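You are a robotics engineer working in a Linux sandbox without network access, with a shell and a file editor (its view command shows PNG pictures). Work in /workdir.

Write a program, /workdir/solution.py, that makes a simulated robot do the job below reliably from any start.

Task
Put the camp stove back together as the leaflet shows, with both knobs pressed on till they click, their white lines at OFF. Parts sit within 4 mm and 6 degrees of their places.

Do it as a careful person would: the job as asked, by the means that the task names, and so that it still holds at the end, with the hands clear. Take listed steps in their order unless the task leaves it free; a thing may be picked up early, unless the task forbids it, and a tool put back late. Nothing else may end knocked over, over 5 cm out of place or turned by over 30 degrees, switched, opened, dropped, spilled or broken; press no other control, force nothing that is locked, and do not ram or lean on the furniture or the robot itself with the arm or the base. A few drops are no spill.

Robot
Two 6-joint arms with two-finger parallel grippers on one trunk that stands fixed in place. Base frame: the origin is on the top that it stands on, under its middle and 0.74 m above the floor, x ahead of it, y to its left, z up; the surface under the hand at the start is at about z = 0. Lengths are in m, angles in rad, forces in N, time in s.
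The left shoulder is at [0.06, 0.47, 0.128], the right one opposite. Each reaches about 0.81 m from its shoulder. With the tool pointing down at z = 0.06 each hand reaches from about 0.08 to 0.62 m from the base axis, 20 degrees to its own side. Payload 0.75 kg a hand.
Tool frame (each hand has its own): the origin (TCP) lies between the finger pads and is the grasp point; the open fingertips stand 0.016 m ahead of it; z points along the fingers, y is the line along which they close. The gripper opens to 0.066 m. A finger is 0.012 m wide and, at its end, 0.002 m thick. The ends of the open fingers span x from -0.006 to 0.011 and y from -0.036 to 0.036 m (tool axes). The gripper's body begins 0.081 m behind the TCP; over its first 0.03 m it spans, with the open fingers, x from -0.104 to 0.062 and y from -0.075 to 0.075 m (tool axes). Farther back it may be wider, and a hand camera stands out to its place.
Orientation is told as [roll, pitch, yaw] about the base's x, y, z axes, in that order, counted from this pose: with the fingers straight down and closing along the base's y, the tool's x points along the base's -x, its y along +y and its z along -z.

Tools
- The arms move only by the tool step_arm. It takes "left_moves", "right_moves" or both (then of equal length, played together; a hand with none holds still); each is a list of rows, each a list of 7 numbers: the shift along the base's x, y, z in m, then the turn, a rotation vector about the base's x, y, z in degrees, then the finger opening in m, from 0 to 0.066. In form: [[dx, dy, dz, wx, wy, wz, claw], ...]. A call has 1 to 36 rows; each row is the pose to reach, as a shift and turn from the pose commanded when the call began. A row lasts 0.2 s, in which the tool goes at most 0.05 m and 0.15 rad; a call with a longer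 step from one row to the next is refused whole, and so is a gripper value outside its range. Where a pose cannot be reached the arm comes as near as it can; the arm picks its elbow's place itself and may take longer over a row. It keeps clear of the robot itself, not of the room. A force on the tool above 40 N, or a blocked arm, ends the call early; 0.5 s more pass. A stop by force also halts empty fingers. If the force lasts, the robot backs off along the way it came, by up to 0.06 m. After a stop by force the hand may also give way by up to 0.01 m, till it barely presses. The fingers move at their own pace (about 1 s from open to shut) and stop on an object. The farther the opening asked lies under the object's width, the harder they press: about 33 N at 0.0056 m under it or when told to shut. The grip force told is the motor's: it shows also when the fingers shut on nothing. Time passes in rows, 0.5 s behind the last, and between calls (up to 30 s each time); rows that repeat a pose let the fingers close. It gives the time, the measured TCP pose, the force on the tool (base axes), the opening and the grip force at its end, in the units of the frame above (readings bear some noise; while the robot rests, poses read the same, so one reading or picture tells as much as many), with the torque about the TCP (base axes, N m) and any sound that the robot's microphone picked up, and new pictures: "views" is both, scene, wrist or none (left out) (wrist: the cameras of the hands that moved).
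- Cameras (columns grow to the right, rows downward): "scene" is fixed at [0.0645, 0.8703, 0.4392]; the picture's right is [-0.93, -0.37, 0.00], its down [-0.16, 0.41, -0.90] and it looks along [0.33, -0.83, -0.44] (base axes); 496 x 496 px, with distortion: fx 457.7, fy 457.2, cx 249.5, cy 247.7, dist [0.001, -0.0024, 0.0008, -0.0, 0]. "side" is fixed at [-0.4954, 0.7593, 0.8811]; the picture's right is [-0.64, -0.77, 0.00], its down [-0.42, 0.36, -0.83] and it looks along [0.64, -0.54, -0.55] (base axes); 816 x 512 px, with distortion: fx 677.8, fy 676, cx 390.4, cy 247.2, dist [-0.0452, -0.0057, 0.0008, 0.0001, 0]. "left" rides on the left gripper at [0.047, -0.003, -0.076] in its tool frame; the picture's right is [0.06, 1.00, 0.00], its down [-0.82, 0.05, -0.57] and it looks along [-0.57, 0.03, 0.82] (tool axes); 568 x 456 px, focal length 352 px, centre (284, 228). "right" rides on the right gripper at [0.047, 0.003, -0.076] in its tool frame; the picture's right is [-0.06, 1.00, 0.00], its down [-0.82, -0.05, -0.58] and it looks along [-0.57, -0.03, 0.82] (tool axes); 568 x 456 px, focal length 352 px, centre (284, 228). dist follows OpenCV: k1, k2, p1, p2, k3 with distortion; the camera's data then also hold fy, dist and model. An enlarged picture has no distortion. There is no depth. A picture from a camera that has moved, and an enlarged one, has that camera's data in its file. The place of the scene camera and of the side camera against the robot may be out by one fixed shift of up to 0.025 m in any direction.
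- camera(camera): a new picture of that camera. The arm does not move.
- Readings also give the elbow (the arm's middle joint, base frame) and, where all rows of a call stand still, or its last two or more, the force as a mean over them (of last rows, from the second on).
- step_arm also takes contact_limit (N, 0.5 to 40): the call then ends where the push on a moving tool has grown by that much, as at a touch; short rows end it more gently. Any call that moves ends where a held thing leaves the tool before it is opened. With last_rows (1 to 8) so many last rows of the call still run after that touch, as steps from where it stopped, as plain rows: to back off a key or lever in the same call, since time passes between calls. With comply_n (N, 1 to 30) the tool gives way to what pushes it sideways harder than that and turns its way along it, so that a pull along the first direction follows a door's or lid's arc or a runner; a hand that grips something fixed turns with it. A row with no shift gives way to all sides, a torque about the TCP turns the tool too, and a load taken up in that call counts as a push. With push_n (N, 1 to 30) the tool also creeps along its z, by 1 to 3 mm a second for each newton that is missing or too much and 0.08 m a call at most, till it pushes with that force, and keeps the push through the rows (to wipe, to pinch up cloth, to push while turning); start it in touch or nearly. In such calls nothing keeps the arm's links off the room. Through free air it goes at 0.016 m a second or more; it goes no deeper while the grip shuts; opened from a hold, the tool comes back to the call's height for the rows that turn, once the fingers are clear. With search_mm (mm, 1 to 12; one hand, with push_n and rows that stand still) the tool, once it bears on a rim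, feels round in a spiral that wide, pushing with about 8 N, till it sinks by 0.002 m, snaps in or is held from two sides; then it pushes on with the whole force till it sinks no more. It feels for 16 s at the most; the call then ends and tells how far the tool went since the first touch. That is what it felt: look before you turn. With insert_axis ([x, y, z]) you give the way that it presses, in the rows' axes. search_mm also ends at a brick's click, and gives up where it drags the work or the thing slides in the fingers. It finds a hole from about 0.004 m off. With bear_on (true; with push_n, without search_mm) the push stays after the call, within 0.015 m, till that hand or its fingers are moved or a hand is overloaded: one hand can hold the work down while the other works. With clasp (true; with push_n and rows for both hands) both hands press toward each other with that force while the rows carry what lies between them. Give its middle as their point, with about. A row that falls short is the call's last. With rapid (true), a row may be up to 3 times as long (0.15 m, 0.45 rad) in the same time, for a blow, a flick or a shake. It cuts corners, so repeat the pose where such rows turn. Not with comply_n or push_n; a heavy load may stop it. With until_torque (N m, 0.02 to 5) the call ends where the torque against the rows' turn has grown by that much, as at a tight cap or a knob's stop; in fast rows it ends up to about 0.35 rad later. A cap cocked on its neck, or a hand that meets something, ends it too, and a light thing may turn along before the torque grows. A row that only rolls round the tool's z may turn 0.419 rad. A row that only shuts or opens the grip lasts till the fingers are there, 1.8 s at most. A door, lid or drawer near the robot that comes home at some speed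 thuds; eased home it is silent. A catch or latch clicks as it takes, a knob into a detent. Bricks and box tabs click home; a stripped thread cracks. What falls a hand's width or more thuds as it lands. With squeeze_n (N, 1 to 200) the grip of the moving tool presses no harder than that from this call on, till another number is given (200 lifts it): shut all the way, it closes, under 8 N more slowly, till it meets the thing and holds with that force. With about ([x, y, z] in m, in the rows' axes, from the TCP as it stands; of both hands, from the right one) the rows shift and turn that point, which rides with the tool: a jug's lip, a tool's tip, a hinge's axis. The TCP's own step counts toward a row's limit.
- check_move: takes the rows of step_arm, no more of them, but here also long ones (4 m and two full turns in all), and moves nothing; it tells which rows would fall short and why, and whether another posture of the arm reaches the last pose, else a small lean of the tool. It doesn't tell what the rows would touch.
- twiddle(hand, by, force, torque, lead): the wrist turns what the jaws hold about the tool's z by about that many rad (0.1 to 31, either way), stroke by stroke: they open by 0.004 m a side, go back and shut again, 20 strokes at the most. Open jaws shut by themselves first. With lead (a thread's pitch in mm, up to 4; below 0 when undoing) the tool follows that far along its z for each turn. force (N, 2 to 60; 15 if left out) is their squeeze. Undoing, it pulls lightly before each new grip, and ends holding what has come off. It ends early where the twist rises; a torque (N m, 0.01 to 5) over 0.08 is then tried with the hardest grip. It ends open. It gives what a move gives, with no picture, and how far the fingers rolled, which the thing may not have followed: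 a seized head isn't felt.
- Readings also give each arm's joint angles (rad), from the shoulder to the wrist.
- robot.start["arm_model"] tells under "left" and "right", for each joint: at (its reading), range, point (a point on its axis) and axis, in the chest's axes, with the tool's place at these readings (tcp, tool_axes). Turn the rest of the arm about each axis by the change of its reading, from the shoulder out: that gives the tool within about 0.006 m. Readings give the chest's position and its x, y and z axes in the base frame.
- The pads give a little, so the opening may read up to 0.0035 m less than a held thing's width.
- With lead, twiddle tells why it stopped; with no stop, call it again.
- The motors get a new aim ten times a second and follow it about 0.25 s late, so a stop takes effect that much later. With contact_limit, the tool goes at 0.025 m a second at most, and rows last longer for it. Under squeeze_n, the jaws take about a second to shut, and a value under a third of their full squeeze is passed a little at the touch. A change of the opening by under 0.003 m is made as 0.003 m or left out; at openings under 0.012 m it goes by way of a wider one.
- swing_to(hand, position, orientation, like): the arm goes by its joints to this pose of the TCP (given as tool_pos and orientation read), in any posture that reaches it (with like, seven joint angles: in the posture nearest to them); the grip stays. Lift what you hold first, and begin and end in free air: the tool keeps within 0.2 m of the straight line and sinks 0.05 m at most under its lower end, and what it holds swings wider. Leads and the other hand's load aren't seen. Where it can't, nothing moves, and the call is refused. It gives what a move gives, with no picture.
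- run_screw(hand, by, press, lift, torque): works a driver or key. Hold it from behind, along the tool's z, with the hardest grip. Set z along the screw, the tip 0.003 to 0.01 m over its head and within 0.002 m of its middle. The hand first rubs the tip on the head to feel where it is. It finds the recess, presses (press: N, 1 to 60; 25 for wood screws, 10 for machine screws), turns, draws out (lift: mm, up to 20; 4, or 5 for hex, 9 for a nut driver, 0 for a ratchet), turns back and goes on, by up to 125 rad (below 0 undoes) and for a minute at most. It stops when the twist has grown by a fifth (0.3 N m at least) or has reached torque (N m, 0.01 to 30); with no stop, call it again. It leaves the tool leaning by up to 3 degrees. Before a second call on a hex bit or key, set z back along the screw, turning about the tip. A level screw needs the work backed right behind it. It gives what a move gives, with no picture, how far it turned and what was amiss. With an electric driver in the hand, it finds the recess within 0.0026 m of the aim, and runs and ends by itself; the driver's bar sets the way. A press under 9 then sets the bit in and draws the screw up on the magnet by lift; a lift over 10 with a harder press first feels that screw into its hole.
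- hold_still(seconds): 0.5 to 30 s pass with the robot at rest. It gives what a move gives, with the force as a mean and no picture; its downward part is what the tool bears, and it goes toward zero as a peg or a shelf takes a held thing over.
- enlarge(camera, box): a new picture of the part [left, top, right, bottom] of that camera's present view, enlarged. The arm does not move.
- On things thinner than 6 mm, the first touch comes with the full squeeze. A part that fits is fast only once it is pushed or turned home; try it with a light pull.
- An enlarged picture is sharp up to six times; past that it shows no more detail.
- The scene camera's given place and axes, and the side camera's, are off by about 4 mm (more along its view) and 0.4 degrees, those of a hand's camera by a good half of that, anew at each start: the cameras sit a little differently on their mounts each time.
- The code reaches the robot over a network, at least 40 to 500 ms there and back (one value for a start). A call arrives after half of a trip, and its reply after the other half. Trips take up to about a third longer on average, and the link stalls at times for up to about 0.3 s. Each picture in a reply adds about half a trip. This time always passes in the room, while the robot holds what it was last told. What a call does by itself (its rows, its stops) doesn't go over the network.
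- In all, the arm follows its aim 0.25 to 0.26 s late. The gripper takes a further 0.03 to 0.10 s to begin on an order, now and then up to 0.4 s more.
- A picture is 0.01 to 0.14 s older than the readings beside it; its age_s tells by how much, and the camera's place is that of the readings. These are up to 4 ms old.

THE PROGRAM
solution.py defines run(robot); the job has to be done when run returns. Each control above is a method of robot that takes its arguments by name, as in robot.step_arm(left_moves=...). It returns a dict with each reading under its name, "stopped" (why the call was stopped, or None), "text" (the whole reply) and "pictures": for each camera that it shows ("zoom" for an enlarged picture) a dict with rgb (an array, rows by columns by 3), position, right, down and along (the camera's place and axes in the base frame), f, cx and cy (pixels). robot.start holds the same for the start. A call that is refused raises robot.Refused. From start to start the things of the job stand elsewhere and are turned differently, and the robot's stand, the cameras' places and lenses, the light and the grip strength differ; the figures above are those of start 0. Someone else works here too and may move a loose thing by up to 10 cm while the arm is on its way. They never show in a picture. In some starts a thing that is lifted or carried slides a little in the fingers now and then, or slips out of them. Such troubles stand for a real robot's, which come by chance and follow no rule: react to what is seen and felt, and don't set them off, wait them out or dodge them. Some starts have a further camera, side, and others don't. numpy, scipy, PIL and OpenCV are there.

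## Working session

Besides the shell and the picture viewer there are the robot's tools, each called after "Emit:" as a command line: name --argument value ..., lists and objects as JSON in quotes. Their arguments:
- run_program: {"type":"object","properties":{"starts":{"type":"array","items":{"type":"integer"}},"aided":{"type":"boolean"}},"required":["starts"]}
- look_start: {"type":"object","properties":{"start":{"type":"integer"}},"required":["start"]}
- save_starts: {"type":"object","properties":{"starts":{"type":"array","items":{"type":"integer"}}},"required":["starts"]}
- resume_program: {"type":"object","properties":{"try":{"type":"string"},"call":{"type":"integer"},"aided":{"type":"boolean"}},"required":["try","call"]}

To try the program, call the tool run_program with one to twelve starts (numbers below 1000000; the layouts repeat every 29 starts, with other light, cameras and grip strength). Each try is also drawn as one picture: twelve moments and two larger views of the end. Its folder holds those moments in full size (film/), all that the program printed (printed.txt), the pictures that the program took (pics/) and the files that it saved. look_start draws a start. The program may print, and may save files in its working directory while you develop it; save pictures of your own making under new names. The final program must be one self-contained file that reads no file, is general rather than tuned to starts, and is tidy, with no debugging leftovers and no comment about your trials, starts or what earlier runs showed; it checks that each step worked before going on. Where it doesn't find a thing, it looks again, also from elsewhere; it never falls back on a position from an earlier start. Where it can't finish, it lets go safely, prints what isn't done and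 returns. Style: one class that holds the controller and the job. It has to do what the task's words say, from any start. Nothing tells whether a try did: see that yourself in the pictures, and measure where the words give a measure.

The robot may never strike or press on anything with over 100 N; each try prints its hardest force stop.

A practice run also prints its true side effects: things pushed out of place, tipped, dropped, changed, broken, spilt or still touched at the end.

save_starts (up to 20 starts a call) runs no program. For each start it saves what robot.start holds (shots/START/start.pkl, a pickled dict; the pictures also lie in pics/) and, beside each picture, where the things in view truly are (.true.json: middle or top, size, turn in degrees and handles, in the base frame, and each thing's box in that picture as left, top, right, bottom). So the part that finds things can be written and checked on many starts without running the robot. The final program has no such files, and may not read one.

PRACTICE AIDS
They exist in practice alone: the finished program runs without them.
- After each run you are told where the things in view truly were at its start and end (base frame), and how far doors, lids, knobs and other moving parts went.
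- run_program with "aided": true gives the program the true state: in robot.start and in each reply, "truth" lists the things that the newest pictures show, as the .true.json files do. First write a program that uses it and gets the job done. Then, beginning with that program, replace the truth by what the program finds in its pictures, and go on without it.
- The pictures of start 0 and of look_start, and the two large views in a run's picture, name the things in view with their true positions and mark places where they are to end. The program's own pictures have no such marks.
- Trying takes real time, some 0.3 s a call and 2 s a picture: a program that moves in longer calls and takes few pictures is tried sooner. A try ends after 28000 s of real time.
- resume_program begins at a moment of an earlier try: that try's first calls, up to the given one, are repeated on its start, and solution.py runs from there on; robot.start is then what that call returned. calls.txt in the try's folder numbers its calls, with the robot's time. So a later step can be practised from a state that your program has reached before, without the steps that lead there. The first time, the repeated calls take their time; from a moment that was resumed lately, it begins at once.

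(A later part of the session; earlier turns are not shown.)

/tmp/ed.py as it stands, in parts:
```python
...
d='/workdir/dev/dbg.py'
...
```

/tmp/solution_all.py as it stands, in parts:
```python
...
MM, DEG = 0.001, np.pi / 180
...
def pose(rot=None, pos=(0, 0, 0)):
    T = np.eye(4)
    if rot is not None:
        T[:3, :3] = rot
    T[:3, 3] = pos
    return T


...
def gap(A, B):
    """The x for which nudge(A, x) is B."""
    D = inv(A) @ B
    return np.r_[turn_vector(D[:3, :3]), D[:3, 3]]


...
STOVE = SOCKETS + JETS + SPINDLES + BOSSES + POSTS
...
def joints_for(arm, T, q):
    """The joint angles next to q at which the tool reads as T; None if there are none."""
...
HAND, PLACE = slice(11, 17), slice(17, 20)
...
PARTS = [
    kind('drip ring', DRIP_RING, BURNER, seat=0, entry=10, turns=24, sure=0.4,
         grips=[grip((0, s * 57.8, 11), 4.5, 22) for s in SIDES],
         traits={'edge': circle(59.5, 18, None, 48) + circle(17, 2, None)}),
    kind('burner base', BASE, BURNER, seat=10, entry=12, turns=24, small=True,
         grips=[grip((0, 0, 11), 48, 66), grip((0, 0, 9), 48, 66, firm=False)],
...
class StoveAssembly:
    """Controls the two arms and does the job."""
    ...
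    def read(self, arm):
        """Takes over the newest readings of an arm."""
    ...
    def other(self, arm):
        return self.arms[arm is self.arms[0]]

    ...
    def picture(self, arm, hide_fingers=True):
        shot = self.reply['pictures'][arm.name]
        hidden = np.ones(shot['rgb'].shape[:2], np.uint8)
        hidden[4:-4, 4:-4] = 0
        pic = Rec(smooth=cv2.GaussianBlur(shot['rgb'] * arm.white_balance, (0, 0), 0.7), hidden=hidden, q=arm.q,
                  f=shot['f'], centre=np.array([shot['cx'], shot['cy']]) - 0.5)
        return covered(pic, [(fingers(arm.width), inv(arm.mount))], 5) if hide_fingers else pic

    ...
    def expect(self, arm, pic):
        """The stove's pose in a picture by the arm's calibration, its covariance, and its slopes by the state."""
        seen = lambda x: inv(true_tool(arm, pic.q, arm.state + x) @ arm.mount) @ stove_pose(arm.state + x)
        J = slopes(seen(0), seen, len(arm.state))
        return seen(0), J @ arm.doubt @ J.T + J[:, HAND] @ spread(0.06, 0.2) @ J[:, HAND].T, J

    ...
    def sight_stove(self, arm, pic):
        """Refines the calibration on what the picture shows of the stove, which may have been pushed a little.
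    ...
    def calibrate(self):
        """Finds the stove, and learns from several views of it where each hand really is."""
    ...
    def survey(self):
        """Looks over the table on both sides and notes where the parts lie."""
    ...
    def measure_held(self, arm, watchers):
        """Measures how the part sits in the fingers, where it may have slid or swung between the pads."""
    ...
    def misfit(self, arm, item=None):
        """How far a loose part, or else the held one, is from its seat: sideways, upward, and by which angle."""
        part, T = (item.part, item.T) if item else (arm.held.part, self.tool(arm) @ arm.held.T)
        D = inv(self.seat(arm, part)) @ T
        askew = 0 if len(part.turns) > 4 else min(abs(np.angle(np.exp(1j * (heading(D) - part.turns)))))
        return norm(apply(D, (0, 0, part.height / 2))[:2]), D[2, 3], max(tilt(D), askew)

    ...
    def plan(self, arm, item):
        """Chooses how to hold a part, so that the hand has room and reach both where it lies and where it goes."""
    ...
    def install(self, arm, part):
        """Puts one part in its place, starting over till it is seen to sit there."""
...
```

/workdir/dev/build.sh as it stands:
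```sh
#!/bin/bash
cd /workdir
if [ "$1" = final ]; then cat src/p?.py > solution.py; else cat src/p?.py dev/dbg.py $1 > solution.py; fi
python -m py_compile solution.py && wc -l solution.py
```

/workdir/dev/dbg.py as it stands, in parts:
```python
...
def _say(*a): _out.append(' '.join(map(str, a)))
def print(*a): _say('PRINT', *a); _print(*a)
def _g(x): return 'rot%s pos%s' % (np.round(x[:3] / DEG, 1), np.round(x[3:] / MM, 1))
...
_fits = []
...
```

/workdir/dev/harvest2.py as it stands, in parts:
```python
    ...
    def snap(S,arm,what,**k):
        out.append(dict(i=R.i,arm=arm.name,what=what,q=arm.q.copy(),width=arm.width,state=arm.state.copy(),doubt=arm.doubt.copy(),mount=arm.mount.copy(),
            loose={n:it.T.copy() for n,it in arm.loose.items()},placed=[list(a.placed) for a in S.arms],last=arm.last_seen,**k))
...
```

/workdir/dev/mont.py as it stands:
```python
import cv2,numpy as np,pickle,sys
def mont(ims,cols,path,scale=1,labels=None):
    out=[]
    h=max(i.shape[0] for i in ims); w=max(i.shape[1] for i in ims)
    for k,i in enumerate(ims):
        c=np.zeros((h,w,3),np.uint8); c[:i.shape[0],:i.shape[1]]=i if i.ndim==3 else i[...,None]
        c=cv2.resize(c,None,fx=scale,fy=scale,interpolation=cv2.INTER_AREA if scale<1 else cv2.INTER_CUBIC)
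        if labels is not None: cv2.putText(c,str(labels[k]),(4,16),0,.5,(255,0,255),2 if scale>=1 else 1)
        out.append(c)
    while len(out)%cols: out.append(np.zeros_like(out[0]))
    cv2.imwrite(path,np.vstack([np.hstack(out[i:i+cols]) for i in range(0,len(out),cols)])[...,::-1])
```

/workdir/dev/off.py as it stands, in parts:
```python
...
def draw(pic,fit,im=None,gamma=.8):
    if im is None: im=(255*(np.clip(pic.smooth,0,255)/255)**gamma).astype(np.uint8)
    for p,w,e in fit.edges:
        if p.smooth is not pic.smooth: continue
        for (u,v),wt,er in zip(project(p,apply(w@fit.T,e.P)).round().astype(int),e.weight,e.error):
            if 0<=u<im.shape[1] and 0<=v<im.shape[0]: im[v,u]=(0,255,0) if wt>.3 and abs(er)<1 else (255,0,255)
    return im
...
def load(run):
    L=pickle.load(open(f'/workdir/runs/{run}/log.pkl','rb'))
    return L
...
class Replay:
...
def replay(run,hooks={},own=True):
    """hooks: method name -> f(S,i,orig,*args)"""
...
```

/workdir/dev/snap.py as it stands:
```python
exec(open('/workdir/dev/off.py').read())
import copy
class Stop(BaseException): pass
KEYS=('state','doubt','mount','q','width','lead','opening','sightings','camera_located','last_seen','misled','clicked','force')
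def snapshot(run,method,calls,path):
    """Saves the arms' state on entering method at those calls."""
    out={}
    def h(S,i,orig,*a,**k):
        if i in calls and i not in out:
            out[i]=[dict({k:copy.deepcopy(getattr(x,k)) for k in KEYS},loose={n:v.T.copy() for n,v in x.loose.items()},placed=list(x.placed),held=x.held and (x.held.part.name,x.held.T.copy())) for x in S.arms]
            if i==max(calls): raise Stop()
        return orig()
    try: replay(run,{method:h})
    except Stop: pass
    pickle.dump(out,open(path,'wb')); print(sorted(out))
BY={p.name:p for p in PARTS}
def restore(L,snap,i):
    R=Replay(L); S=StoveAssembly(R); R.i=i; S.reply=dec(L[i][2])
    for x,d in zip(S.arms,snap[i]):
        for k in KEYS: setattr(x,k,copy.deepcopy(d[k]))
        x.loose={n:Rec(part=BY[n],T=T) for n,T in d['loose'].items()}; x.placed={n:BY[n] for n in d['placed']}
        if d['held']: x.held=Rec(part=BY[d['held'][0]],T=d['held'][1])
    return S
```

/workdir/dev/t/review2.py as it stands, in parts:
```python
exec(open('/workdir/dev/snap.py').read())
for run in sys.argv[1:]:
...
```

View /workdir/runs/038_start3008/film.png

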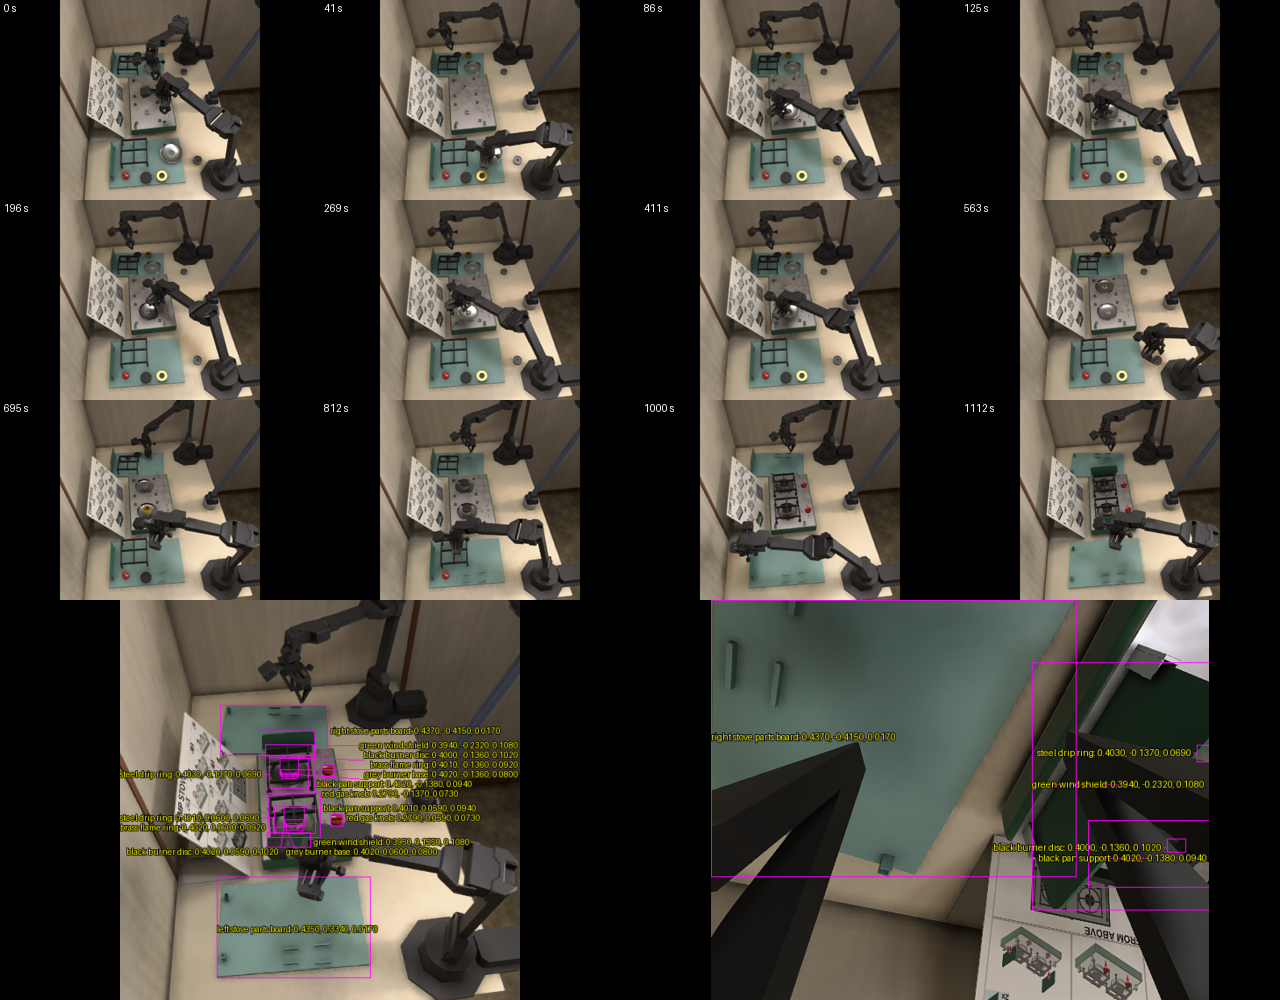

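```bash
cd /workdir; ls runs/038_start3008/pics | grep png | head -90 | tr '\n' ' '; cat dev/mpf.py; cat runs/038_start3008/pics/$(ls runs/038_start3008/pics | grep json | sed -n 30p) | head -c 900
```

```text
000_left.png 000_right.png 000_scene.png 000_side.png 002_left.png 002_right.png 005_left.png 005_right.png 007_left.png 007_right.png 010_left.png 010_right.png 012_left.png 012_right.png 015_left.png 015_right.png 017_left.png 017_right.png 020_left.png 020_right.png 023_left.png 025_left.png 035_left.png 038_left.png 048_left.png 051_left.png 066_left.png 075_left.png 080_left.png 083_left.png 085_left.png 098_left.png 102_left.png 114_left.png 117_left.png 122_left.png 131_left.png 134_left.png 144_left.png 155_left.png 160_left.png 162_left.png 164_left.png 182_left.png 190_left.png 201_left.png 205_left.png 208_left.png 210_left.png 221_left.png 225_left.png 234_left.png 238_left.png 241_left.png 243_left.png 256_left.png 261_left.png 277_left.png 281_left.png 284_left.png 286_left.png 294_left.png 299_left.png 308_left.png 313_left.png 315_left.png 317_left.png 319_left.png 328_left.png 335_left.png 343_left.png 348_left.png 350_left.png 352_left.png 362_left.png 365_left.png 377_left.png 382_left.png 384_left.png 386_left.png 388_left.png 401_left.png 406_left.png 416_left.png 421_left.png 423_left.png 425_left.png 433_left.png 436_left.png 442_left.png """mpf.py SCALE run name,name,... -> /tmp/a.png (from pics/)"""
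import sys,cv2,numpy as np
sys.path.insert(0,'/workdir/dev')
from mont import mont
scale=float(sys.argv[1]); run=sys.argv[2]; names=sys.argv[3].split(',')
ims=[cv2.imread(f'/workdir/runs/{run}/pics/{n}.png')[...,::-1].copy() for n in names]
ims=[(255*(i/255)**.8).astype(np.uint8) for i in ims]
mont(ims,min(len(ims),int(1750/(568*scale))),'/tmp/a.png',scale,names)
{"position": [0.3738, 0.1494, 0.2073], "right": [0.5119, 0.858, -0.0416], "down": [0.6473, -0.3534, 0.6753], "along": [0.5647, -0.3726, -0.7364], "f": 352.3, "cx": 284.0, "cy": 228.0, "age_s": 0.044}
```

```bash
cd /workdir; python dev/mpf.py 0.75 038_start3008 035_left,038_left,048_left,051_left,066_left,080_left,083_left,085_left,117_left,122_left,131_left,134_left; sed -n 1,25p src/p2.py
```

```text
# ---------------------------------------------------------------- the stove, its parts and the hand (sizes in mm)

PLATE_HEIGHT, BOARD_HEIGHT = 60 * MM, 8 * MM
BURNER, SPINDLE, SLOT, LEG = (25, 98), (-98, 98), (16.7, 194), 66
REST = (-94, 46)  # a free spot on the plate
SIDES = (1, -1)
CORNERS = [(i, j) for i in SIDES for j in SIDES]

SOCKETS = [lathe([(5.2, 0), (5.2, 4), (6.8, 5.7), (8.4, 5.7), (8.4, 0)],
                 (BURNER[0] + i * LEG, s * BURNER[1] + j * LEG), 'dark', False) for s in SIDES for i, j in CORNERS]
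JETS = [lathe([(0, 22), (4.8, 22), (6, 19), (6, 10)], (BURNER[0], s * BURNER[1]), 'brass', False) for s in SIDES]
SPINDLES = [lathe([(0, 12), (3.2, 12), (4, 10.5), (4, 0)], (SPINDLE[0], s * SPINDLE[1]), 'brass', False) for s in SIDES]
BOSSES = [lathe([(6, 10), (14.5, 10), (16, 6), (16, 0)], (BURNER[0], s * BURNER[1]), 'any', False) for s in SIDES]
POSTS = [block((SLOT[0] + i * 74, SLOT[0] + i * 88.4), (j * SLOT[1] - 5.2, j * SLOT[1] + 5.2), (0, 35), 'any', False)
         for i, j in CORNERS]
STOVE = SOCKETS + JETS + SPINDLES + BOSSES + POSTS

DRIP_RING = [lathe([(17, 0), (17, 1.9), (55.4, 4.6), (58.3, 18), (60, 18), (56.6, 3), (17, 0)], cue='any')]
BASE = [lathe([(6.7, 0), (6.7, 10.1), (8, 12.6), (18.7, 12.6), (18.7, 18), (19.7, 19), (24, 19), (24, 0), (6.7, 0)],
              cue='any')]
FLAME_RING = [lathe([(13.9, 0), (13.7, 16), (14.7, 17), (26.4, 17), (27, 16.2), (27, 6.2), (18, 6), (16.9, 0),
                     (13.9, 0)], cue='brass')]
DISC = [lathe([(0, 15), (26.5, 15), (28.5, 12.65), (28.5, 6.15), (13, 6), (12, 0), (0, 0)], cue='dark')]
BARS = [((at - 2.9, at + 2.9), z) for at, z in ((-LEG, (45.5, 58)), (LEG, (45.5, 58)), (0, (55.4, 68)))]
```

View /tmp/a.png

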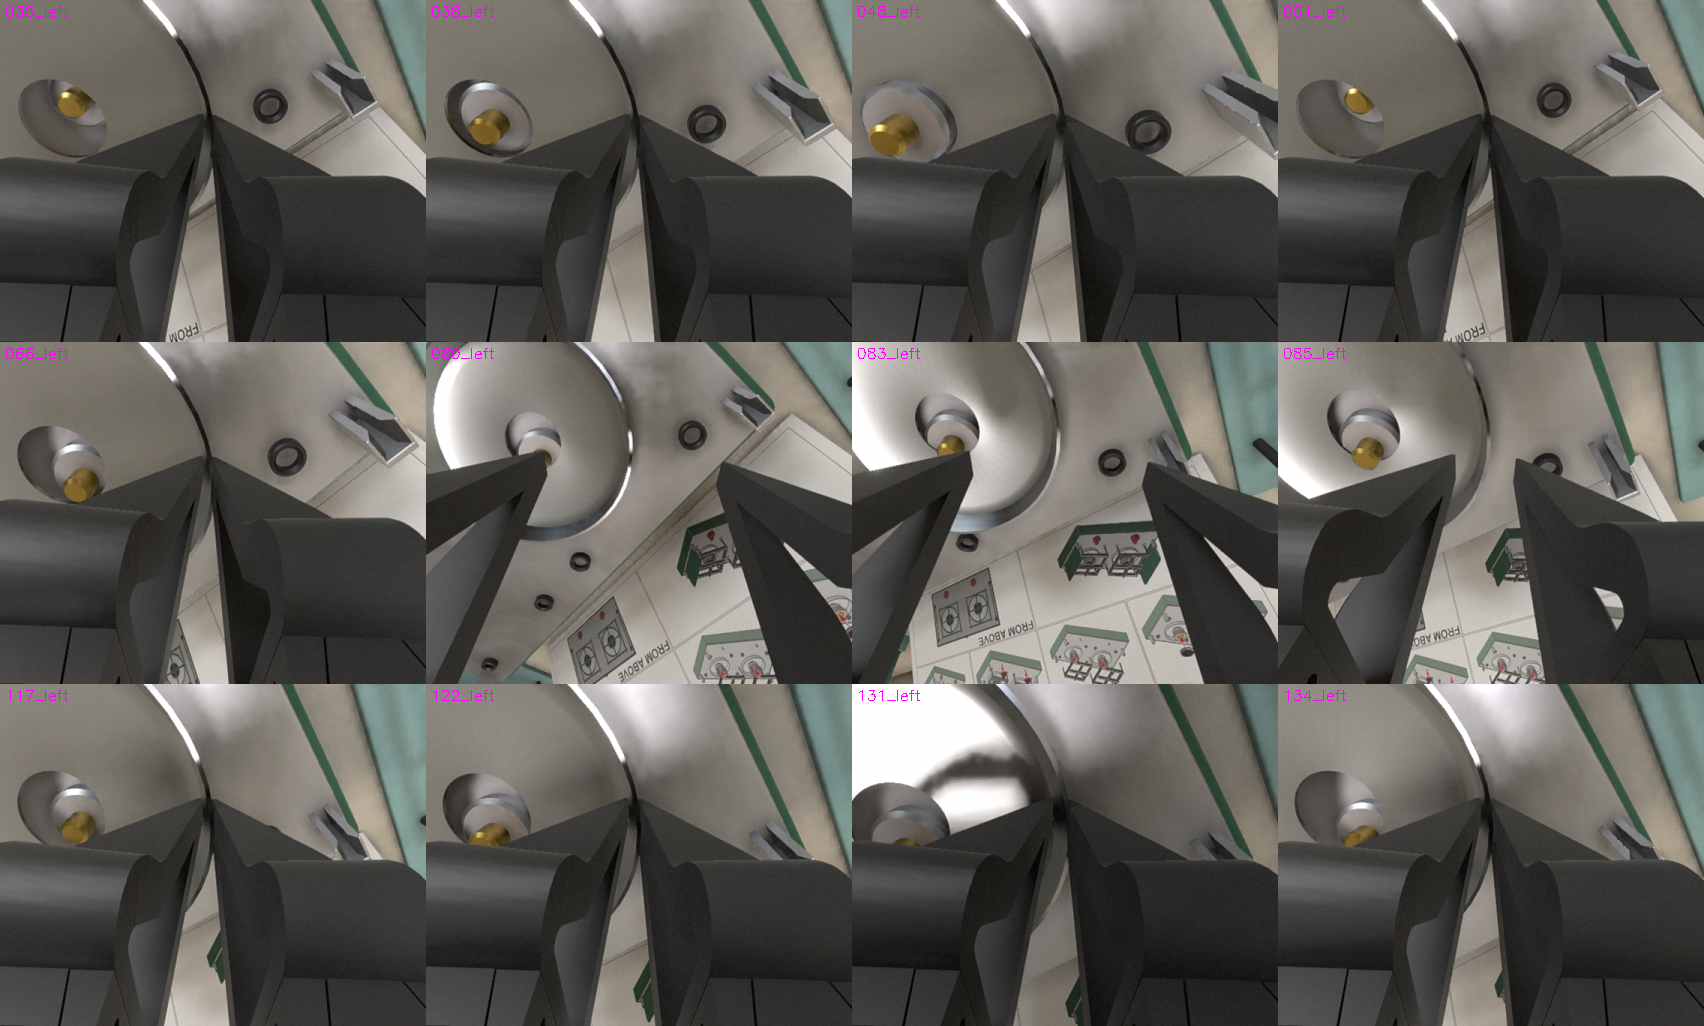

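```bash
cd /workdir; cat > dev/x_first.py <<'EOF'
ATTEMPTS = 3
_sight = StoveAssembly.sight_stove
def _sight2(self, arm, pic):
    before = [a.state[PLACE].copy() for a in self.arms]; n = len(_fits)
    T0 = self.expect(arm, pic)[0]
    r = _sight(self, arm, pic)
    _say('   sight', len(self.robot.log) - 1, arm.name, r, 'moved', _g(gap(T0, self.expect(arm, pic)[0])), 'other', (self.other(arm).state[PLACE] - before[arm is self.arms[0]]) * 1000, 'n %.0f/%d' % (_fits[-1].count, _fits[-1].total))
    return r
StoveAssembly.sight_stove = _sight2
def _job(robot):
    S = StoveAssembly(robot); S.calibrate(); S.survey(); S.install(S.arms[0], PARTS[0])
EOF
dev/build.sh dev/x_first.py
```

```text
1694 solution.py
```

Emit:
run_program --starts '[3008]'

```text
start 3008: the program ran to its end; ended at 71 s after 40 calls; force stops 0; side effects: none; picture: runs/039_start3008/film.png
truly, at the start (base frame, m): steel drip ring middle [0.294, 0.306, 0.017], turned 142.0 degrees; grey burner base middle [0.163, 0.362, 0.01], turned 64.0 degrees; brass flame ring middle [0.361, 0.427, 0.019], turned -92.0 degrees; black burner disc middle [0.441, 0.424, 0.018], turned -92.0 degrees; black pan support middle [0.491, 0.292, 0.042], turned -92.0 degrees; green wind shield middle [0.604, 0.327, 0.056], turned -2.0 degrees; steel drip ring middle [0.33, -0.358, 0.017], turned -96.0 degrees; grey burner base middle [0.115, -0.298, 0.01], turned -44.0 degrees; brass flame ring middle [0.35, -0.496, 0.019], turned -96.0 degrees; black burner disc middle [0.429, -0.505, 0.018], turned -96.0 degrees; black pan support middle [0.498, -0.382, 0.042], turned -96.0 degrees; green wind shield middle [0.605, -0.435, 0.056], turned -6.0 degrees; red gas knob middle [0.542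, 0.401, 0.021], turned 47.0 degrees; red gas knob middle [0.501, -0.487, 0.021], turned 157.0 degrees; green camp stove middle [0.374, -0.039, 0.048], turned -90.0 degrees; left stove parts board middle [0.432, 0.334, 0.017], turned -92.0 degrees
truly, at the end (base frame, m): steel drip ring middle [0.402, 0.06, 0.069], turned 124.0 degrees; grey burner base middle [0.163, 0.362, 0.01], turned 64.0 degrees; brass flame ring middle [0.361, 0.427, 0.019], turned -92.0 degrees; black burner disc middle [0.441, 0.424, 0.018], turned -92.0 degrees; black pan support middle [0.491, 0.292, 0.042], turned -92.0 degrees; green wind shield middle [0.604, 0.327, 0.056], turned -2.0 degrees; steel drip ring middle [0.33, -0.358, 0.017], turned -96.0 degrees; grey burner base middle [0.115, -0.298, 0.01], turned -44.0 degrees; brass flame ring middle [0.35, -0.496, 0.019], turned -96.0 degrees; black burner disc middle [0.429, -0.505, 0.018], turned -96.0 degrees; black pan support middle [0.498, -0.382, 0.042], turned -96.0 degrees; green wind shield middle [0.605, -0.435, 0.056], turned -6.0 degrees; red gas knob middle [0.542, 0.401, 0.021], turned 47.0 degrees; red gas knob middle [0.501, -0.487, 0.021], turned 157.0 degrees; left stove parts board middle [0.432, 0.334, 0.017], turned -92.0 degrees; right stove parts board middle [0.434, -0.415, 0.017], turned -96.0 degrees
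```

```bash
cd /workdir; cp solution_v038.py solution.py; cut -c1-200 runs/039_start3008/trace.txt | head -120
```

```text
#6 t11 calibrate [(3, array([385.4, -33.1,  23.6])), (3, array([389.5, -34.6, -12.3]))]
#16 t29 sight_stove left no: n 16/33
   sight 16 left False moved rot[0. 0. 0.] pos[ 0. -0.  0.] other [0. 0. 0.] n 16/33
   sight 16 left True moved rot[ 0.1 -0.1 -0. ] pos[2.3 0.9 0.3] other [0. 0. 0.] n 268/330
   sight 16 left False moved rot[ 0. -0.  0.] pos[ 0. -0.  0.] other [0. 0. 0.] n 0/0
   sight 16 left False moved rot[-0. -0. -0.] pos[ 0. -0.  0.] other [0. 0. 0.] n 0/0
   sight 16 left True moved rot[ 0.  -0.1  0. ] pos[ 0.3  3.1 -0.8] other [0. 0. 0.] n 39/49
#16 t29 search left drip ring [290.8 314.1  11.9] tilt 4 head 10
#16 t29 search left burner base [160.9 368.2   6.1] tilt 5 head 9
#16 t29 search left flame ring [359.4 432.2   8.3] tilt 11 head 2
#16 t29 search left burner disc [437.5 429.1   6.5] tilt 3 head 1
#16 t29 search left pan support [488.6 298.1   6.2] tilt 0 head -1
#16 t29 search left knob [538.3 407.9   7.9] tilt 1 head 137
#16 t29 search left wind shield [602.7 336.    5.5] tilt 1 head 89
   sight 16 right True moved rot[-0.1 -0.1  0. ] pos[ 0.7 -1.   0.1] other [0. 0. 0.] n 90/103
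   sight 16 right True moved rot[-0.1 -0.1 -0. ] pos[ 2.3 -0.8  0.6] other [0. 0. 0.] n 299/360
   sight 16 right False moved rot[-0. -0. -0.] pos[-0.  0.  0.] other [0. 0. 0.] n 0/0
   sight 16 right False moved rot[ 0.  0. -0.] pos[-0.  0.  0.] other [0. 0. 0.] n 0/0
   sight 16 right True moved rot[ 0. -0. -0.] pos[ 1.  -0.3  0.1] other [0. 0. 0.] n 82/134
#16 t29 search right drip ring [ 338.2 -355.2    7.3] tilt 0 head -5
#16 t29 search right burner base [ 122.4 -295.     0.1] tilt 3 head -1
#16 t29 search right flame ring [ 357.4 -492.4   11.9] tilt 0 head -0
#16 t29 search right burner disc [ 437.9 -502.2   10.2] tilt 5 head -1
#16 t29 search right pan support [ 506.2 -378.3    8.5] tilt 0 head -6
#16 t29 search right knob [ 509.4 -483.6    8.5] tilt 2 head -111
#16 t29 search right wind shield [ 614.6 -430.2    7.2] tilt 1 head 84
#16 t29 plan left drip ring w4 lean -0 pick -20 place -45
#18 t37 inspect [292.7 311.1   7.1] tilt 0 head 10
#18 t37 plan left drip ring w4 lean -0 pick -20 place -45
#20 t40 refit m0.73 [292.3 310.9   8. ] tilt 2 head 10
#23 t44 approach short 0.4 aside 0.4
#27 t52 sight_stove left no: n 11/130
   sight 27 left False moved rot[0. 0. 0.] pos[ 0.  0. -0.] other [0. 0. 0.] n 11/130
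#27 t52 measure_held True seen- m0.55 w3.2 rot[-0.4  0.5 -0.1] pos[  2.1 -56.8 -23.8] off rot[-0.   2.3 -0.8] pos[ 3.2  2.2 34. ]
#28 t54 approach short -6.9 aside 3.1
#29 t54 sight_stove left no: n 14/101
   sight 29 left False moved rot[ 0. -0. -0.] pos[ 0.  0. -0.] other [0. 0. 0.] n 14/101
#29 t54 measure_held True seen- m0.32 w3.2 rot[-0.6  0.4 -0.1] pos[  2.1 -56.9 -24. ] off rot[-0.1  1.4 -0.1] pos[-3.4 -0.1 12.7]
#30 t56 approach short 0.7 aside 0.2
#35 t62 sight_stove left no: n 17/76
   sight 35 left False moved rot[ 0. -0. -0.] pos[0. 0. 0.] other [0. 0. 0.] n 17/76
#35 t62 measure_held True seen- m0.36 w3.2 rot[-1.5 -0.2 -0.2] pos[  2.3 -57.2 -21.8] off rot[-1.1 -2.1  0. ] pos[ 1.2 -2.3  2. ]
   sight 39 left True moved rot[-0.1 -0.1 -0.1] pos[-0.6 -1.4  0.7] other [0. 0. 0.] n 186/311
# placed rot[-0.2  0.2  0. ] pos[ 0.6 -5.9 -1.1] 0.55
#40 t71 install DONE left drip ring
```

```bash
cd /workdir; cmp solution.py solution_v038.py && cmp solution.py <(cat src/p?.py) && echo "solution.py = v038 = src"; sed -n 30,70p dev/off.py | cut -c1-220; grep -n "def fit_shape" -A62 src/p1.py; grep -n "STATE_D\|PLACE\|HAND" src/p2.py
```

```text
solution.py = v038 = src
    return out
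STARTS=[2,4,5,6,7,9,13,15,18,22,25,28]
def load(run):
    L=pickle.load(open(f'/workdir/runs/{run}/log.pkl','rb'))
    return L
def dec(r):
    r=dict(r)
    if 'pictures' in r: r['pictures']={c:{**p,'rgb':cv2.imdecode(p['rgb'],1)} for c,p in r['pictures'].items()}
    return r
class Replay:
    class Refused(Exception): pass
    def __init__(s,L): s.L=L; s.i=0; s.start=dec(L[0][2])
    def __getattr__(s,name):
        def call(**k):
            s.i+=1
            if s.i>=len(s.L) or s.L[s.i][0]!=name: raise StopIteration(s.i)
            if 'refused' in s.L[s.i][2]: raise s.Refused(s.L[s.i][2]['refused'])
            return dec(s.L[s.i][2])
        return call
def replay(run,hooks={},own=True):
    """hooks: method name -> f(S,i,orig,*args)"""
    if own:
        text=open(f'/workdir/runs/{run}/solution.py').read().split('# ======== development only')[0]; G={}; exec(compile(text,run,'exec'),G)
    else: G={}; exec(compile(src,'solution_all','exec'),G)
    G['print']=lambda *a,**k:None
    R=Replay(load(run)); C=G['StoveAssembly']
    for n,h in hooks.items():
        def mk(f,h): return lambda S,*a,**k: h(S,R.i,lambda:f(S,*a,**k),*a,**k)
        setattr(C,n,mk(getattr(C,n),h))
    S=C(R)
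    try: S.run()
    except StopIteration as e: print('replay ended at',e)
    return S
260:def fit_shape(views, shape, T, doubt, reaches=(10, 6, 3, 2), expected=None, step=1.5 * MM):
261-    """Refines the pose T of a shape on the edges in views, a list of (picture, camera pose).
262-
263-    doubt is the covariance of the expected pose (T, if none is given), in the terms of nudge. The result tells
264-    how many edge points were found again (count), and which share of the shape's outline: in all (support) and on
265-    its worst side (least_support)."""
266-    expected, trust = T if expected is None else expected, inv(doubt)
267-    fit = Rec(T=T, doubt=doubt, support=0.0, least_support=0.0, count=0.0, total=0, edges=[])
268-    for reach in reaches:
269-        found = [(pic, inv(cam), match_edges(pic, shape, inv(cam) @ fit.T, reach, step)) for pic, cam in views]
270-        fit.edges = [entry for entry in found if entry[2]]
271-        if not fit.edges:
272-            return fit
273-        for scale in (reach / 2, reach / 3, max(reach / 5, 0.5)):
274-            H, g = trust, -trust @ gap(expected, fit.T)
275-            for pic, world, e in fit.edges:
276-                C = world @ fit.T
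277-                Q = apply(C, e.P)
278-                e.error = ((e.target - project(pic, Q)) * e.normal).sum(1)
279-                pull = np.c_[e.normal, -(e.normal * Q[:, :2]).sum(1) / Q[:, 2]] * (pic.f / Q[:, 2:]) @ C[:3, :3]
280-                J = np.c_[np.cross(e.P, pull), pull]
281-                w = e.weight / (1 + (e.error / scale) ** 2) ** 2
282-                H, g = H + J.T @ (J * w[:, None]), g + J.T @ (w * e.error)
283-            fit.T = nudge(fit.T, np.linalg.solve(H, g))
284-    good = np.concatenate([e.weight * (abs(e.error) < 1.0) for _, _, e in fit.edges])
285-    outline = np.concatenate([e.outline for _, _, e in fit.edges])
286-    fit.doubt, fit.count, fit.total = inv(H), good.sum(), len(good)
287-    facing = np.vstack([e.normal for _, _, e in fit.edges])[outline] @ COMPASS > 0.6
288-    fit.support = good[outline].sum() / max(outline.sum(), 1)
289-    fit.least_support = (good[outline] @ facing / (facing.sum(0) + 3)).min()
290-    return fit
291-
292-
293-def spread(turns, shifts):
294-    """A covariance for nudge from standard deviations in degrees and mm."""
295-    return np.diag(np.r_[np.ones(3) * turns * DEG, np.ones(3) * shifts * MM] ** 2)
296-
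107:STATE_DOUBT = np.r_[np.array([1.2, 1.2, 1.2, 3, 3, 3]) * DEG, 0.02, 0.02, 0.1 * DEG, 0.1 * DEG, 4 * MM,
109:STATE_DRIFT = np.r_[[0.01 * DEG] * 6, [0] * 5, [0.02 * DEG] * 3, [0.05 * MM] * 3, 0.05 * MM, 0.05 * MM, 0.01 * DEG]
110:HAND, PLACE = slice(11, 17), slice(17, 20)
125:    return nudge(stand(x) @ chain(arm, q + joint_errors(arm, q, x))[0], x[HAND])
149:    q = joints_for(arm, inv(stand(arm.state)) @ T @ inv(nudge(np.eye(4), arm.state[HAND])), q)
157:    x, y, angle = state[PLACE]
```

```bash
cd /workdir; cat > dev/t/push3008.py <<'EOF'
exec(open('/workdir/dev/snap.py').read())
snapshot('039_start3008','measure_held',[26,27],'/tmp/s3008.pkl') if 0 else None
box={}
def h(S,i,orig,*a,**k):
    box['S']=S; raise Stop()
try: replay('039_start3008',{'measure_held':h},own=False)
except Stop: pass
S=box['S']; arm=S.arms[0]; G=S.sight_stove.__func__.__globals__
L=load('039_start3008'); S0=StoveAssembly(Replay(L)); mount0=S0.arms[0].mount
pickle.dump(dict(state=arm.state,doubt=arm.doubt,mount=arm.mount,q=arm.q,width=arm.width,heldT=arm.held.T,mount0=mount0,hold=arm.held.plan.hold),open('/tmp/s3008.pkl','wb'))
EOF
time python dev/t/push3008.py
cat > dev/t/push3008b.py <<'EOF'
exec(open('/workdir/dev/snap.py').read())
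L=load('039_start3008'); S=StoveAssembly(Replay(L)); arm=S.arms[0]; d=pickle.load(open('/tmp/s3008.pkl','rb'))
for k in ('state','doubt','mount','q','width'): setattr(arm,k,d[k])
S.arms[1].state=d['state'].copy()
part=PARTS[0]; arm.held=Rec(part=part,T=d['heldT'],plan=Rec(hold=d['hold']))
fs=fit_shape; seen=[]
def fit_shape(v,shape,*a,**k):
    f=fs(v,shape,*a,**k); seen.append((shape is STOVE,f)); return f
ims=[]
for n in ('035','038','048','051','066'):
    j=json.load(open(f'/workdir/runs/038_start3008/pics/{n}_left.json')); j['rgb']=cv2.imread(f'/workdir/runs/038_start3008/pics/{n}_left.png')[...,::-1]
    cam=pose(Rotation.from_matrix(np.c_[j['right'],j['down'],j['along']]).as_matrix(),j['position'])
    arm.q=joints_for(arm,cam@inv(d['mount0']),arm.q); S.reply={'pictures':{'left':j}}
    S.look=lambda *a:[S.picture(arm)]; seen.clear(); before=arm.state[PLACE].copy(); T0=S.expect(arm,S.picture(arm))[0]
    r=S.measure_held(arm,[arm])
    st=[f for s,f in seen if s]; hl=[f for s,f in seen if not s]
    b=max(st[1:28],key=lambda f:f.count) if len(st)>20 else None
    print(n,r,'first %.0f/%d'%(st[0].count,st[0].total),b and 'pushed %.0f/%d %s'%(b.count,b.total,gap(T0,b.T)/np.r_[[DEG]*3,[MM]*3]),'nfits',len(st),'place moved',(arm.state[PLACE]-before)*1000,'held m %.2f'%max(map(merit,hl)),arm.held.T[:3,3]/MM,'misfit',np.array(S.misfit(arm))/(MM,MM,DEG))
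    pic=S.picture(arm); im=None
    for f in (b or st[0],max(hl,key=merit)): im=draw(f.edges[0][0],f,im)
    ims.append(im)
mont(ims,3,'/tmp/a.png',1,['035','038','048','051','066'])
EOF
time python dev/t/push3008b.py
```

```text
035 True first 86/136 None nfits 2 place moved [ -3.51  -3.87 -10.38] held m 0.65 [ -0.95 -56.82  23.69] misfit [ 3.93 34.23  2.03]
038 True first 82/133 None nfits 2 place moved [-1.36 -0.86 -2.58] held m 0.64 [ -1.01 -56.82  23.6 ] misfit [ 4.06 16.25  1.07]
048 True first 55/105 None nfits 1 place moved [0. 0. 0.] held m 0.44 [ -0.63 -57.26  21.22] misfit [0.93 1.99 2.04]
051 True first 83/136 None nfits 2 place moved [-3.17 -2.28 -6.24] held m 0.63 [ -1.08 -56.87  23.33] misfit [ 3.   37.54  2.6 ]
066 True first 85/136 None nfits 2 place moved [3.25 1.99 6.47] held m 0.64 [ -2.43 -56.91  22.4 ] misfit [11.54 20.19  0.81]
real	0m7.490s
user	0m7.561s
sys	0m0.269s

real	0m1.178s
user	0m1.299s
sys	0m0.060s
```

```bash
cd /workdir; cat > dev/t/push3008c.py <<'EOF'
exec(open('/workdir/dev/snap.py').read())
L=load('039_start3008'); d=pickle.load(open('/tmp/s3008.pkl','rb'))
fs=fit_shape; seen=[]
def fit_shape(v,shape,*a,**k):
    f=fs(v,shape,*a,**k); seen.append((shape is STOVE,f)); return f
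shots={}
for n in ('035','038','048','051','066','075'):
    j=json.load(open(f'/workdir/runs/038_start3008/pics/{n}_left.json')); j['rgb']=cv2.imread(f'/workdir/runs/038_start3008/pics/{n}_left.png')[...,::-1]; shots[n]=j
rng=np.random.default_rng(0)
for trial in range(int(sys.argv[1])):
    S=StoveAssembly(Replay(L)); arm=S.arms[0]
    for k in ('state','doubt','mount','q','width'): setattr(arm,k,d[k].copy() if k!='width' else d[k])
    arm.state=arm.state+rng.multivariate_normal(np.zeros(20),arm.doubt)*1.0
    S.arms[1].state=d['state'].copy()
    part=PARTS[0]; arm.held=Rec(part=part,T=d['heldT'],plan=Rec(hold=d['hold'])); row=''
    for n,j in shots.items():
        cam=pose(Rotation.from_matrix(np.c_[j['right'],j['down'],j['along']]).as_matrix(),j['position'])
        arm.q=joints_for(arm,cam@inv(d['mount0']),arm.q); S.reply={'pictures':{'left':j}}
        S.look=lambda *a:[S.picture(arm)]; seen.clear(); ob=S.arms[1].state[PLACE].copy(); sb=arm.state.copy()
        try: r=S.measure_held(arm,[arm])
        except Setback: r='swung'
        st=[f for s,f in seen if s]; hl=[f for s,f in seen if not s]
        a,u,an=S.misfit(arm)
        row+=' | %s%s %2.0f/%3d h%.2f x%.0f a%4.1f u%4.1f'%('P' if (ob!=S.arms[1].state[PLACE]).any() else 'p' if len(st)>20 else ' ','L' if (sb!=arm.state).any() else '-',st[0].count,st[0].total,max(map(merit,hl)),arm.held.T[0,3]/MM,a/MM,u/MM)
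    print(row,flush=True)
EOF
time timeout 200 python dev/t/push3008c.py 24
```

```text
 | p- 23/136 h0.65 x-1 a 3.1 u34.1 | p- 30/134 h0.64 x-1 a 2.0 u16.4 | p- 13/108 h0.44 x-1 a 2.5 u 2.1 | PL 18/137 h0.63 x-1 a16.1 u37.9 | p- 56/134 h0.64 x-2 a 1.9 u20.6 | p- 40/104 h0.32 x-2 a 0.3 u-0.7
 | p- 20/136 h0.65 x-1 a 2.8 u34.3 | p- 29/134 h0.64 x-1 a 2.1 u16.6 | p- 13/109 h0.44 x-1 a 2.5 u 2.3 | PL 22/136 h0.63 x-1 a15.4 u38.1 | p- 56/134 h0.64 x-2 a 1.4 u20.8 | p- 41/104 h0.32 x-2 a 0.1 u-0.5
 |  L 84/136 h0.65 x-1 a 4.1 u33.8 |  L 81/131 h0.64 x-1 a 4.1 u16.0 |  L 58/105 h0.44 x-1 a 1.0 u 1.8 |  L 78/136 h0.63 x-1 a 2.9 u37.4 |  L 85/136 h0.64 x-2 a11.7 u20.0 |  - 50/105 h0.32 x-2 a13.1 u-1.3
 | p- 26/136 h0.65 x-1 a 4.0 u34.5 | p- 27/134 h0.64 x-1 a 1.8 u16.8 | p- 20/110 h0.44 x-1 a 2.5 u 2.6 | PL 20/137 h0.63 x-1 a15.2 u38.2 | p- 58/134 h0.64 x-2 a 1.2 u21.0 | p- 27/105 h0.32 x-2 a 0.8 u-0.3
 |  L 86/136 h0.65 x-1 a 4.0 u34.2 |  L 82/133 h0.64 x-1 a 4.2 u16.3 |  - 55/105 h0.44 x-1 a 0.9 u 2.1 |  L 83/136 h0.63 x-1 a 3.0 u37.6 |  L 85/136 h0.64 x-2 a11.6 u20.3 |  - 49/105 h0.32 x-2 a13.1 u-1.0
 | p- 24/136 h0.65 x-1 a 2.6 u35.2 | p- 30/134 h0.64 x-1 a 2.2 u17.5 | p- 15/108 h0.44 x-1 a 2.8 u 3.3 | p- 16/137 h0.63 x-1 a 4.2 u38.9 | p- 33/136 h0.64 x-2 a10.7 u21.6 | p- 31/112 h0.32 x-2 a11.9 u 0.4
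 |  L 85/136 h0.65 x-1 a 3.9 u34.6 |  L 81/132 h0.64 x-1 a 4.0 u16.4 |  - 58/107 h0.44 x-1 a 0.8 u 2.2 |  L 77/136 h0.63 x-1 a 3.1 u37.7 |  L 84/136 h0.64 x-2 a11.6 u20.3 |  - 51/105 h0.32 x-2 a13.1 u-1.0
 | p- 21/136 h0.65 x-1 a 1.9 u33.6 | p- 21/134 h0.64 x-1 a 2.9 u15.9 | p- 13/108 h0.44 x-1 a 2.5 u 1.6 | PL 25/137 h0.63 x-1 a16.2 u37.5 | p- 56/134 h0.64 x-2 a 2.0 u20.3 | p- 42/103 h0.32 x-2 a 0.5 u-1.0
 |  L 85/136 h0.65 x-1 a 4.1 u34.1 |  L 82/133 h0.64 x-1 a 4.1 u16.2 |  - 57/105 h0.44 x-1 a 1.0 u 1.9 |  L 84/136 h0.63 x-1 a 3.0 u37.5 |  L 84/136 h0.64 x-2 a11.5 u20.1 |  - 52/105 h0.32 x-2 a12.9 u-1.1
 | p- 27/136 h0.65 x-1 a 2.7 u33.0 | p- 26/134 h0.64 x-1 a 2.5 u15.3 |  - 55/106 h0.44 x-1 a 2.0 u 1.0 |  L 77/136 h0.63 x-1 a 2.8 u37.2 |  L 85/136 h0.64 x-2 a11.6 u19.9 |  - 51/105 h0.32 x-2 a13.2 u-1.4
 |  L 86/136 h0.65 x-1 a 4.2 u34.2 |  L 82/133 h0.64 x-1 a 4.2 u16.3 |  - 57/105 h0.44 x-1 a 1.1 u 2.0 |  L 83/136 h0.63 x-1 a 2.9 u37.7 |  L 85/136 h0.64 x-2 a11.5 u20.4 |  - 52/105 h0.32 x-2 a12.9 u-0.9
 |  L 84/136 h0.65 x-1 a 3.9 u33.9 |  L 82/131 h0.64 x-1 a 4.1 u16.0 |  L 58/105 h0.44 x-1 a 0.8 u 1.8 |  L 79/136 h0.63 x-1 a 2.8 u37.4 |  L 85/136 h0.64 x-2 a11.6 u20.1 |  - 52/105 h0.32 x-2 a13.1 u-1.2
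 | p- 20/136 h0.65 x-1 a 3.2 u33.7 | p- 27/134 h0.64 x-1 a 1.8 u15.9 | p- 20/109 h0.44 x-1 a 2.5 u 1.7 | PL 23/137 h0.63 x-1 a16.0 u37.5 | p- 56/134 h0.64 x-2 a 1.8 u20.2 | p- 40/104 h0.32 x-2 a 0.2 u-1.0
 | p- 23/136 h0.65 x-1 a 2.6 u34.2 | p- 27/134 h0.64 x-1 a 2.3 u16.4 | p- 18/109 h0.44 x-1 a 2.4 u 2.2 | PL 20/137 h0.63 x-1 a15.7 u38.0 | p- 56/134 h0.64 x-2 a 1.6 u20.7 | p- 41/104 h0.32 x-2 a 0.2 u-0.6
 |  L 87/136 h0.65 x-1 a 3.6 u34.4 |  L 81/132 h0.64 x-1 a 4.2 u16.3 |  - 56/105 h0.44 x-1 a 0.6 u 2.0 |  L 78/136 h0.63 x-1 a 2.9 u37.5 |  L 84/136 h0.64 x-2 a11.7 u20.2 |  L 59/105 h0.32 x-2 a13.3 u-1.1
 |  L 86/136 h0.65 x-1 a 3.8 u34.5 |  L 73/133 h0.64 x-1 a 4.2 u16.3 |  - 57/105 h0.44 x-1 a 0.7 u 2.1 |  L 81/136 h0.63 x-1 a 3.0 u37.6 |  L 84/136 h0.64 x-2 a11.7 u20.2 |  - 56/105 h0.32 x-2 a13.4 u-1.1
 |  L 84/136 h0.65 x-1 a 3.7 u34.3 |  L 81/132 h0.64 x-1 a 4.0 u16.2 |  - 57/106 h0.44 x-1 a 0.9 u 2.0 |  L 82/136 h0.63 x-1 a 2.8 u37.5 |  L 85/136 h0.64 x-2 a11.5 u20.1 |  - 52/105 h0.32 x-2 a12.9 u-1.2
 |  L 85/136 h0.65 x-1 a 4.3 u33.9 |  L 82/133 h0.64 x-1 a 4.1 u16.2 |  - 57/105 h0.44 x-1 a 1.1 u 1.9 |  L 84/136 h0.63 x-1 a 3.2 u37.5 |  L 85/136 h0.64 x-2 a11.5 u20.2 |  - 51/105 h0.32 x-2 a13.0 u-1.0
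 | p- 24/136 h0.65 x-1 a 2.9 u35.0 | p- 26/134 h0.64 x-1 a 2.3 u17.2 | p- 21/110 h0.44 x-1 a 2.2 u 3.0 | p- 46/136 h0.63 x-1 a 3.9 u38.7 | p- 36/136 h0.64 x-2 a10.8 u21.3 | p- 32/110 h0.32 x-2 a12.2 u 0.1
 | p- 20/136 h0.65 x-1 a 2.2 u33.8 | p- 28/134 h0.64 x-1 a 2.5 u16.0 | p-  9/108 h0.44 x-1 a 2.6 u 1.8 | p- 20/137 h0.63 x-1 a 3.8 u37.4 | p- 33/135 h0.64 x-2 a11.0 u20.2 | p- 31/109 h0.32 x-2 a12.2 u-1.1
 | p- 22/136 h0.65 x-1 a 2.2 u33.5 | p- 24/134 h0.64 x-1 a 2.3 u15.7 | p- 13/104 h0.44 x-1 a 2.9 u 1.5 | p- 21/137 h0.63 x-1 a 3.6 u37.2 | PL 34/134 h0.64 x-2 a20.4 u20.5 |  - 43/ 84 h0.32 x-2 a21.6 u-0.8
 |  L 83/136 h0.65 x-1 a 3.8 u34.1 |  L 80/131 h0.64 x-1 a 4.2 u16.2 |  - 56/105 h0.44 x-1 a 0.8 u 2.0 |  L 78/136 h0.63 x-1 a 2.8 u37.5 |  L 85/136 h0.64 x-2 a11.7 u20.1 |  - 50/105 h0.32 x-2 a13.2 u-1.1
 | p- 22/136 h0.65 x-1 a 2.9 u33.3 | p- 30/134 h0.64 x-1 a 1.9 u15.6 | p- 12/107 h0.44 x-1 a 2.6 u 1.4 | PL 25/137 h0.63 x-1 a16.5 u37.3 | p- 56/134 h0.64 x-2 a 2.7 u20.1 | p- 41/102 h0.32 x-2 a 1.3 u-1.2
 |  L 86/136 h0.65 x-1 a 4.1 u33.7 |  L 82/132 h0.64 x-1 a 4.1 u16.0 |  - 57/105 h0.44 x-1 a 1.0 u 1.7 |  L 84/136 h0.63 x-1 a 3.0 u37.3 |  L 84/136 h0.64 x-2 a11.5 u20.0 |  - 52/105 h0.32 x-2 a12.9 u-1.3
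real	0m49.006s
user	0m49.093s
sys	0m0.096s
```

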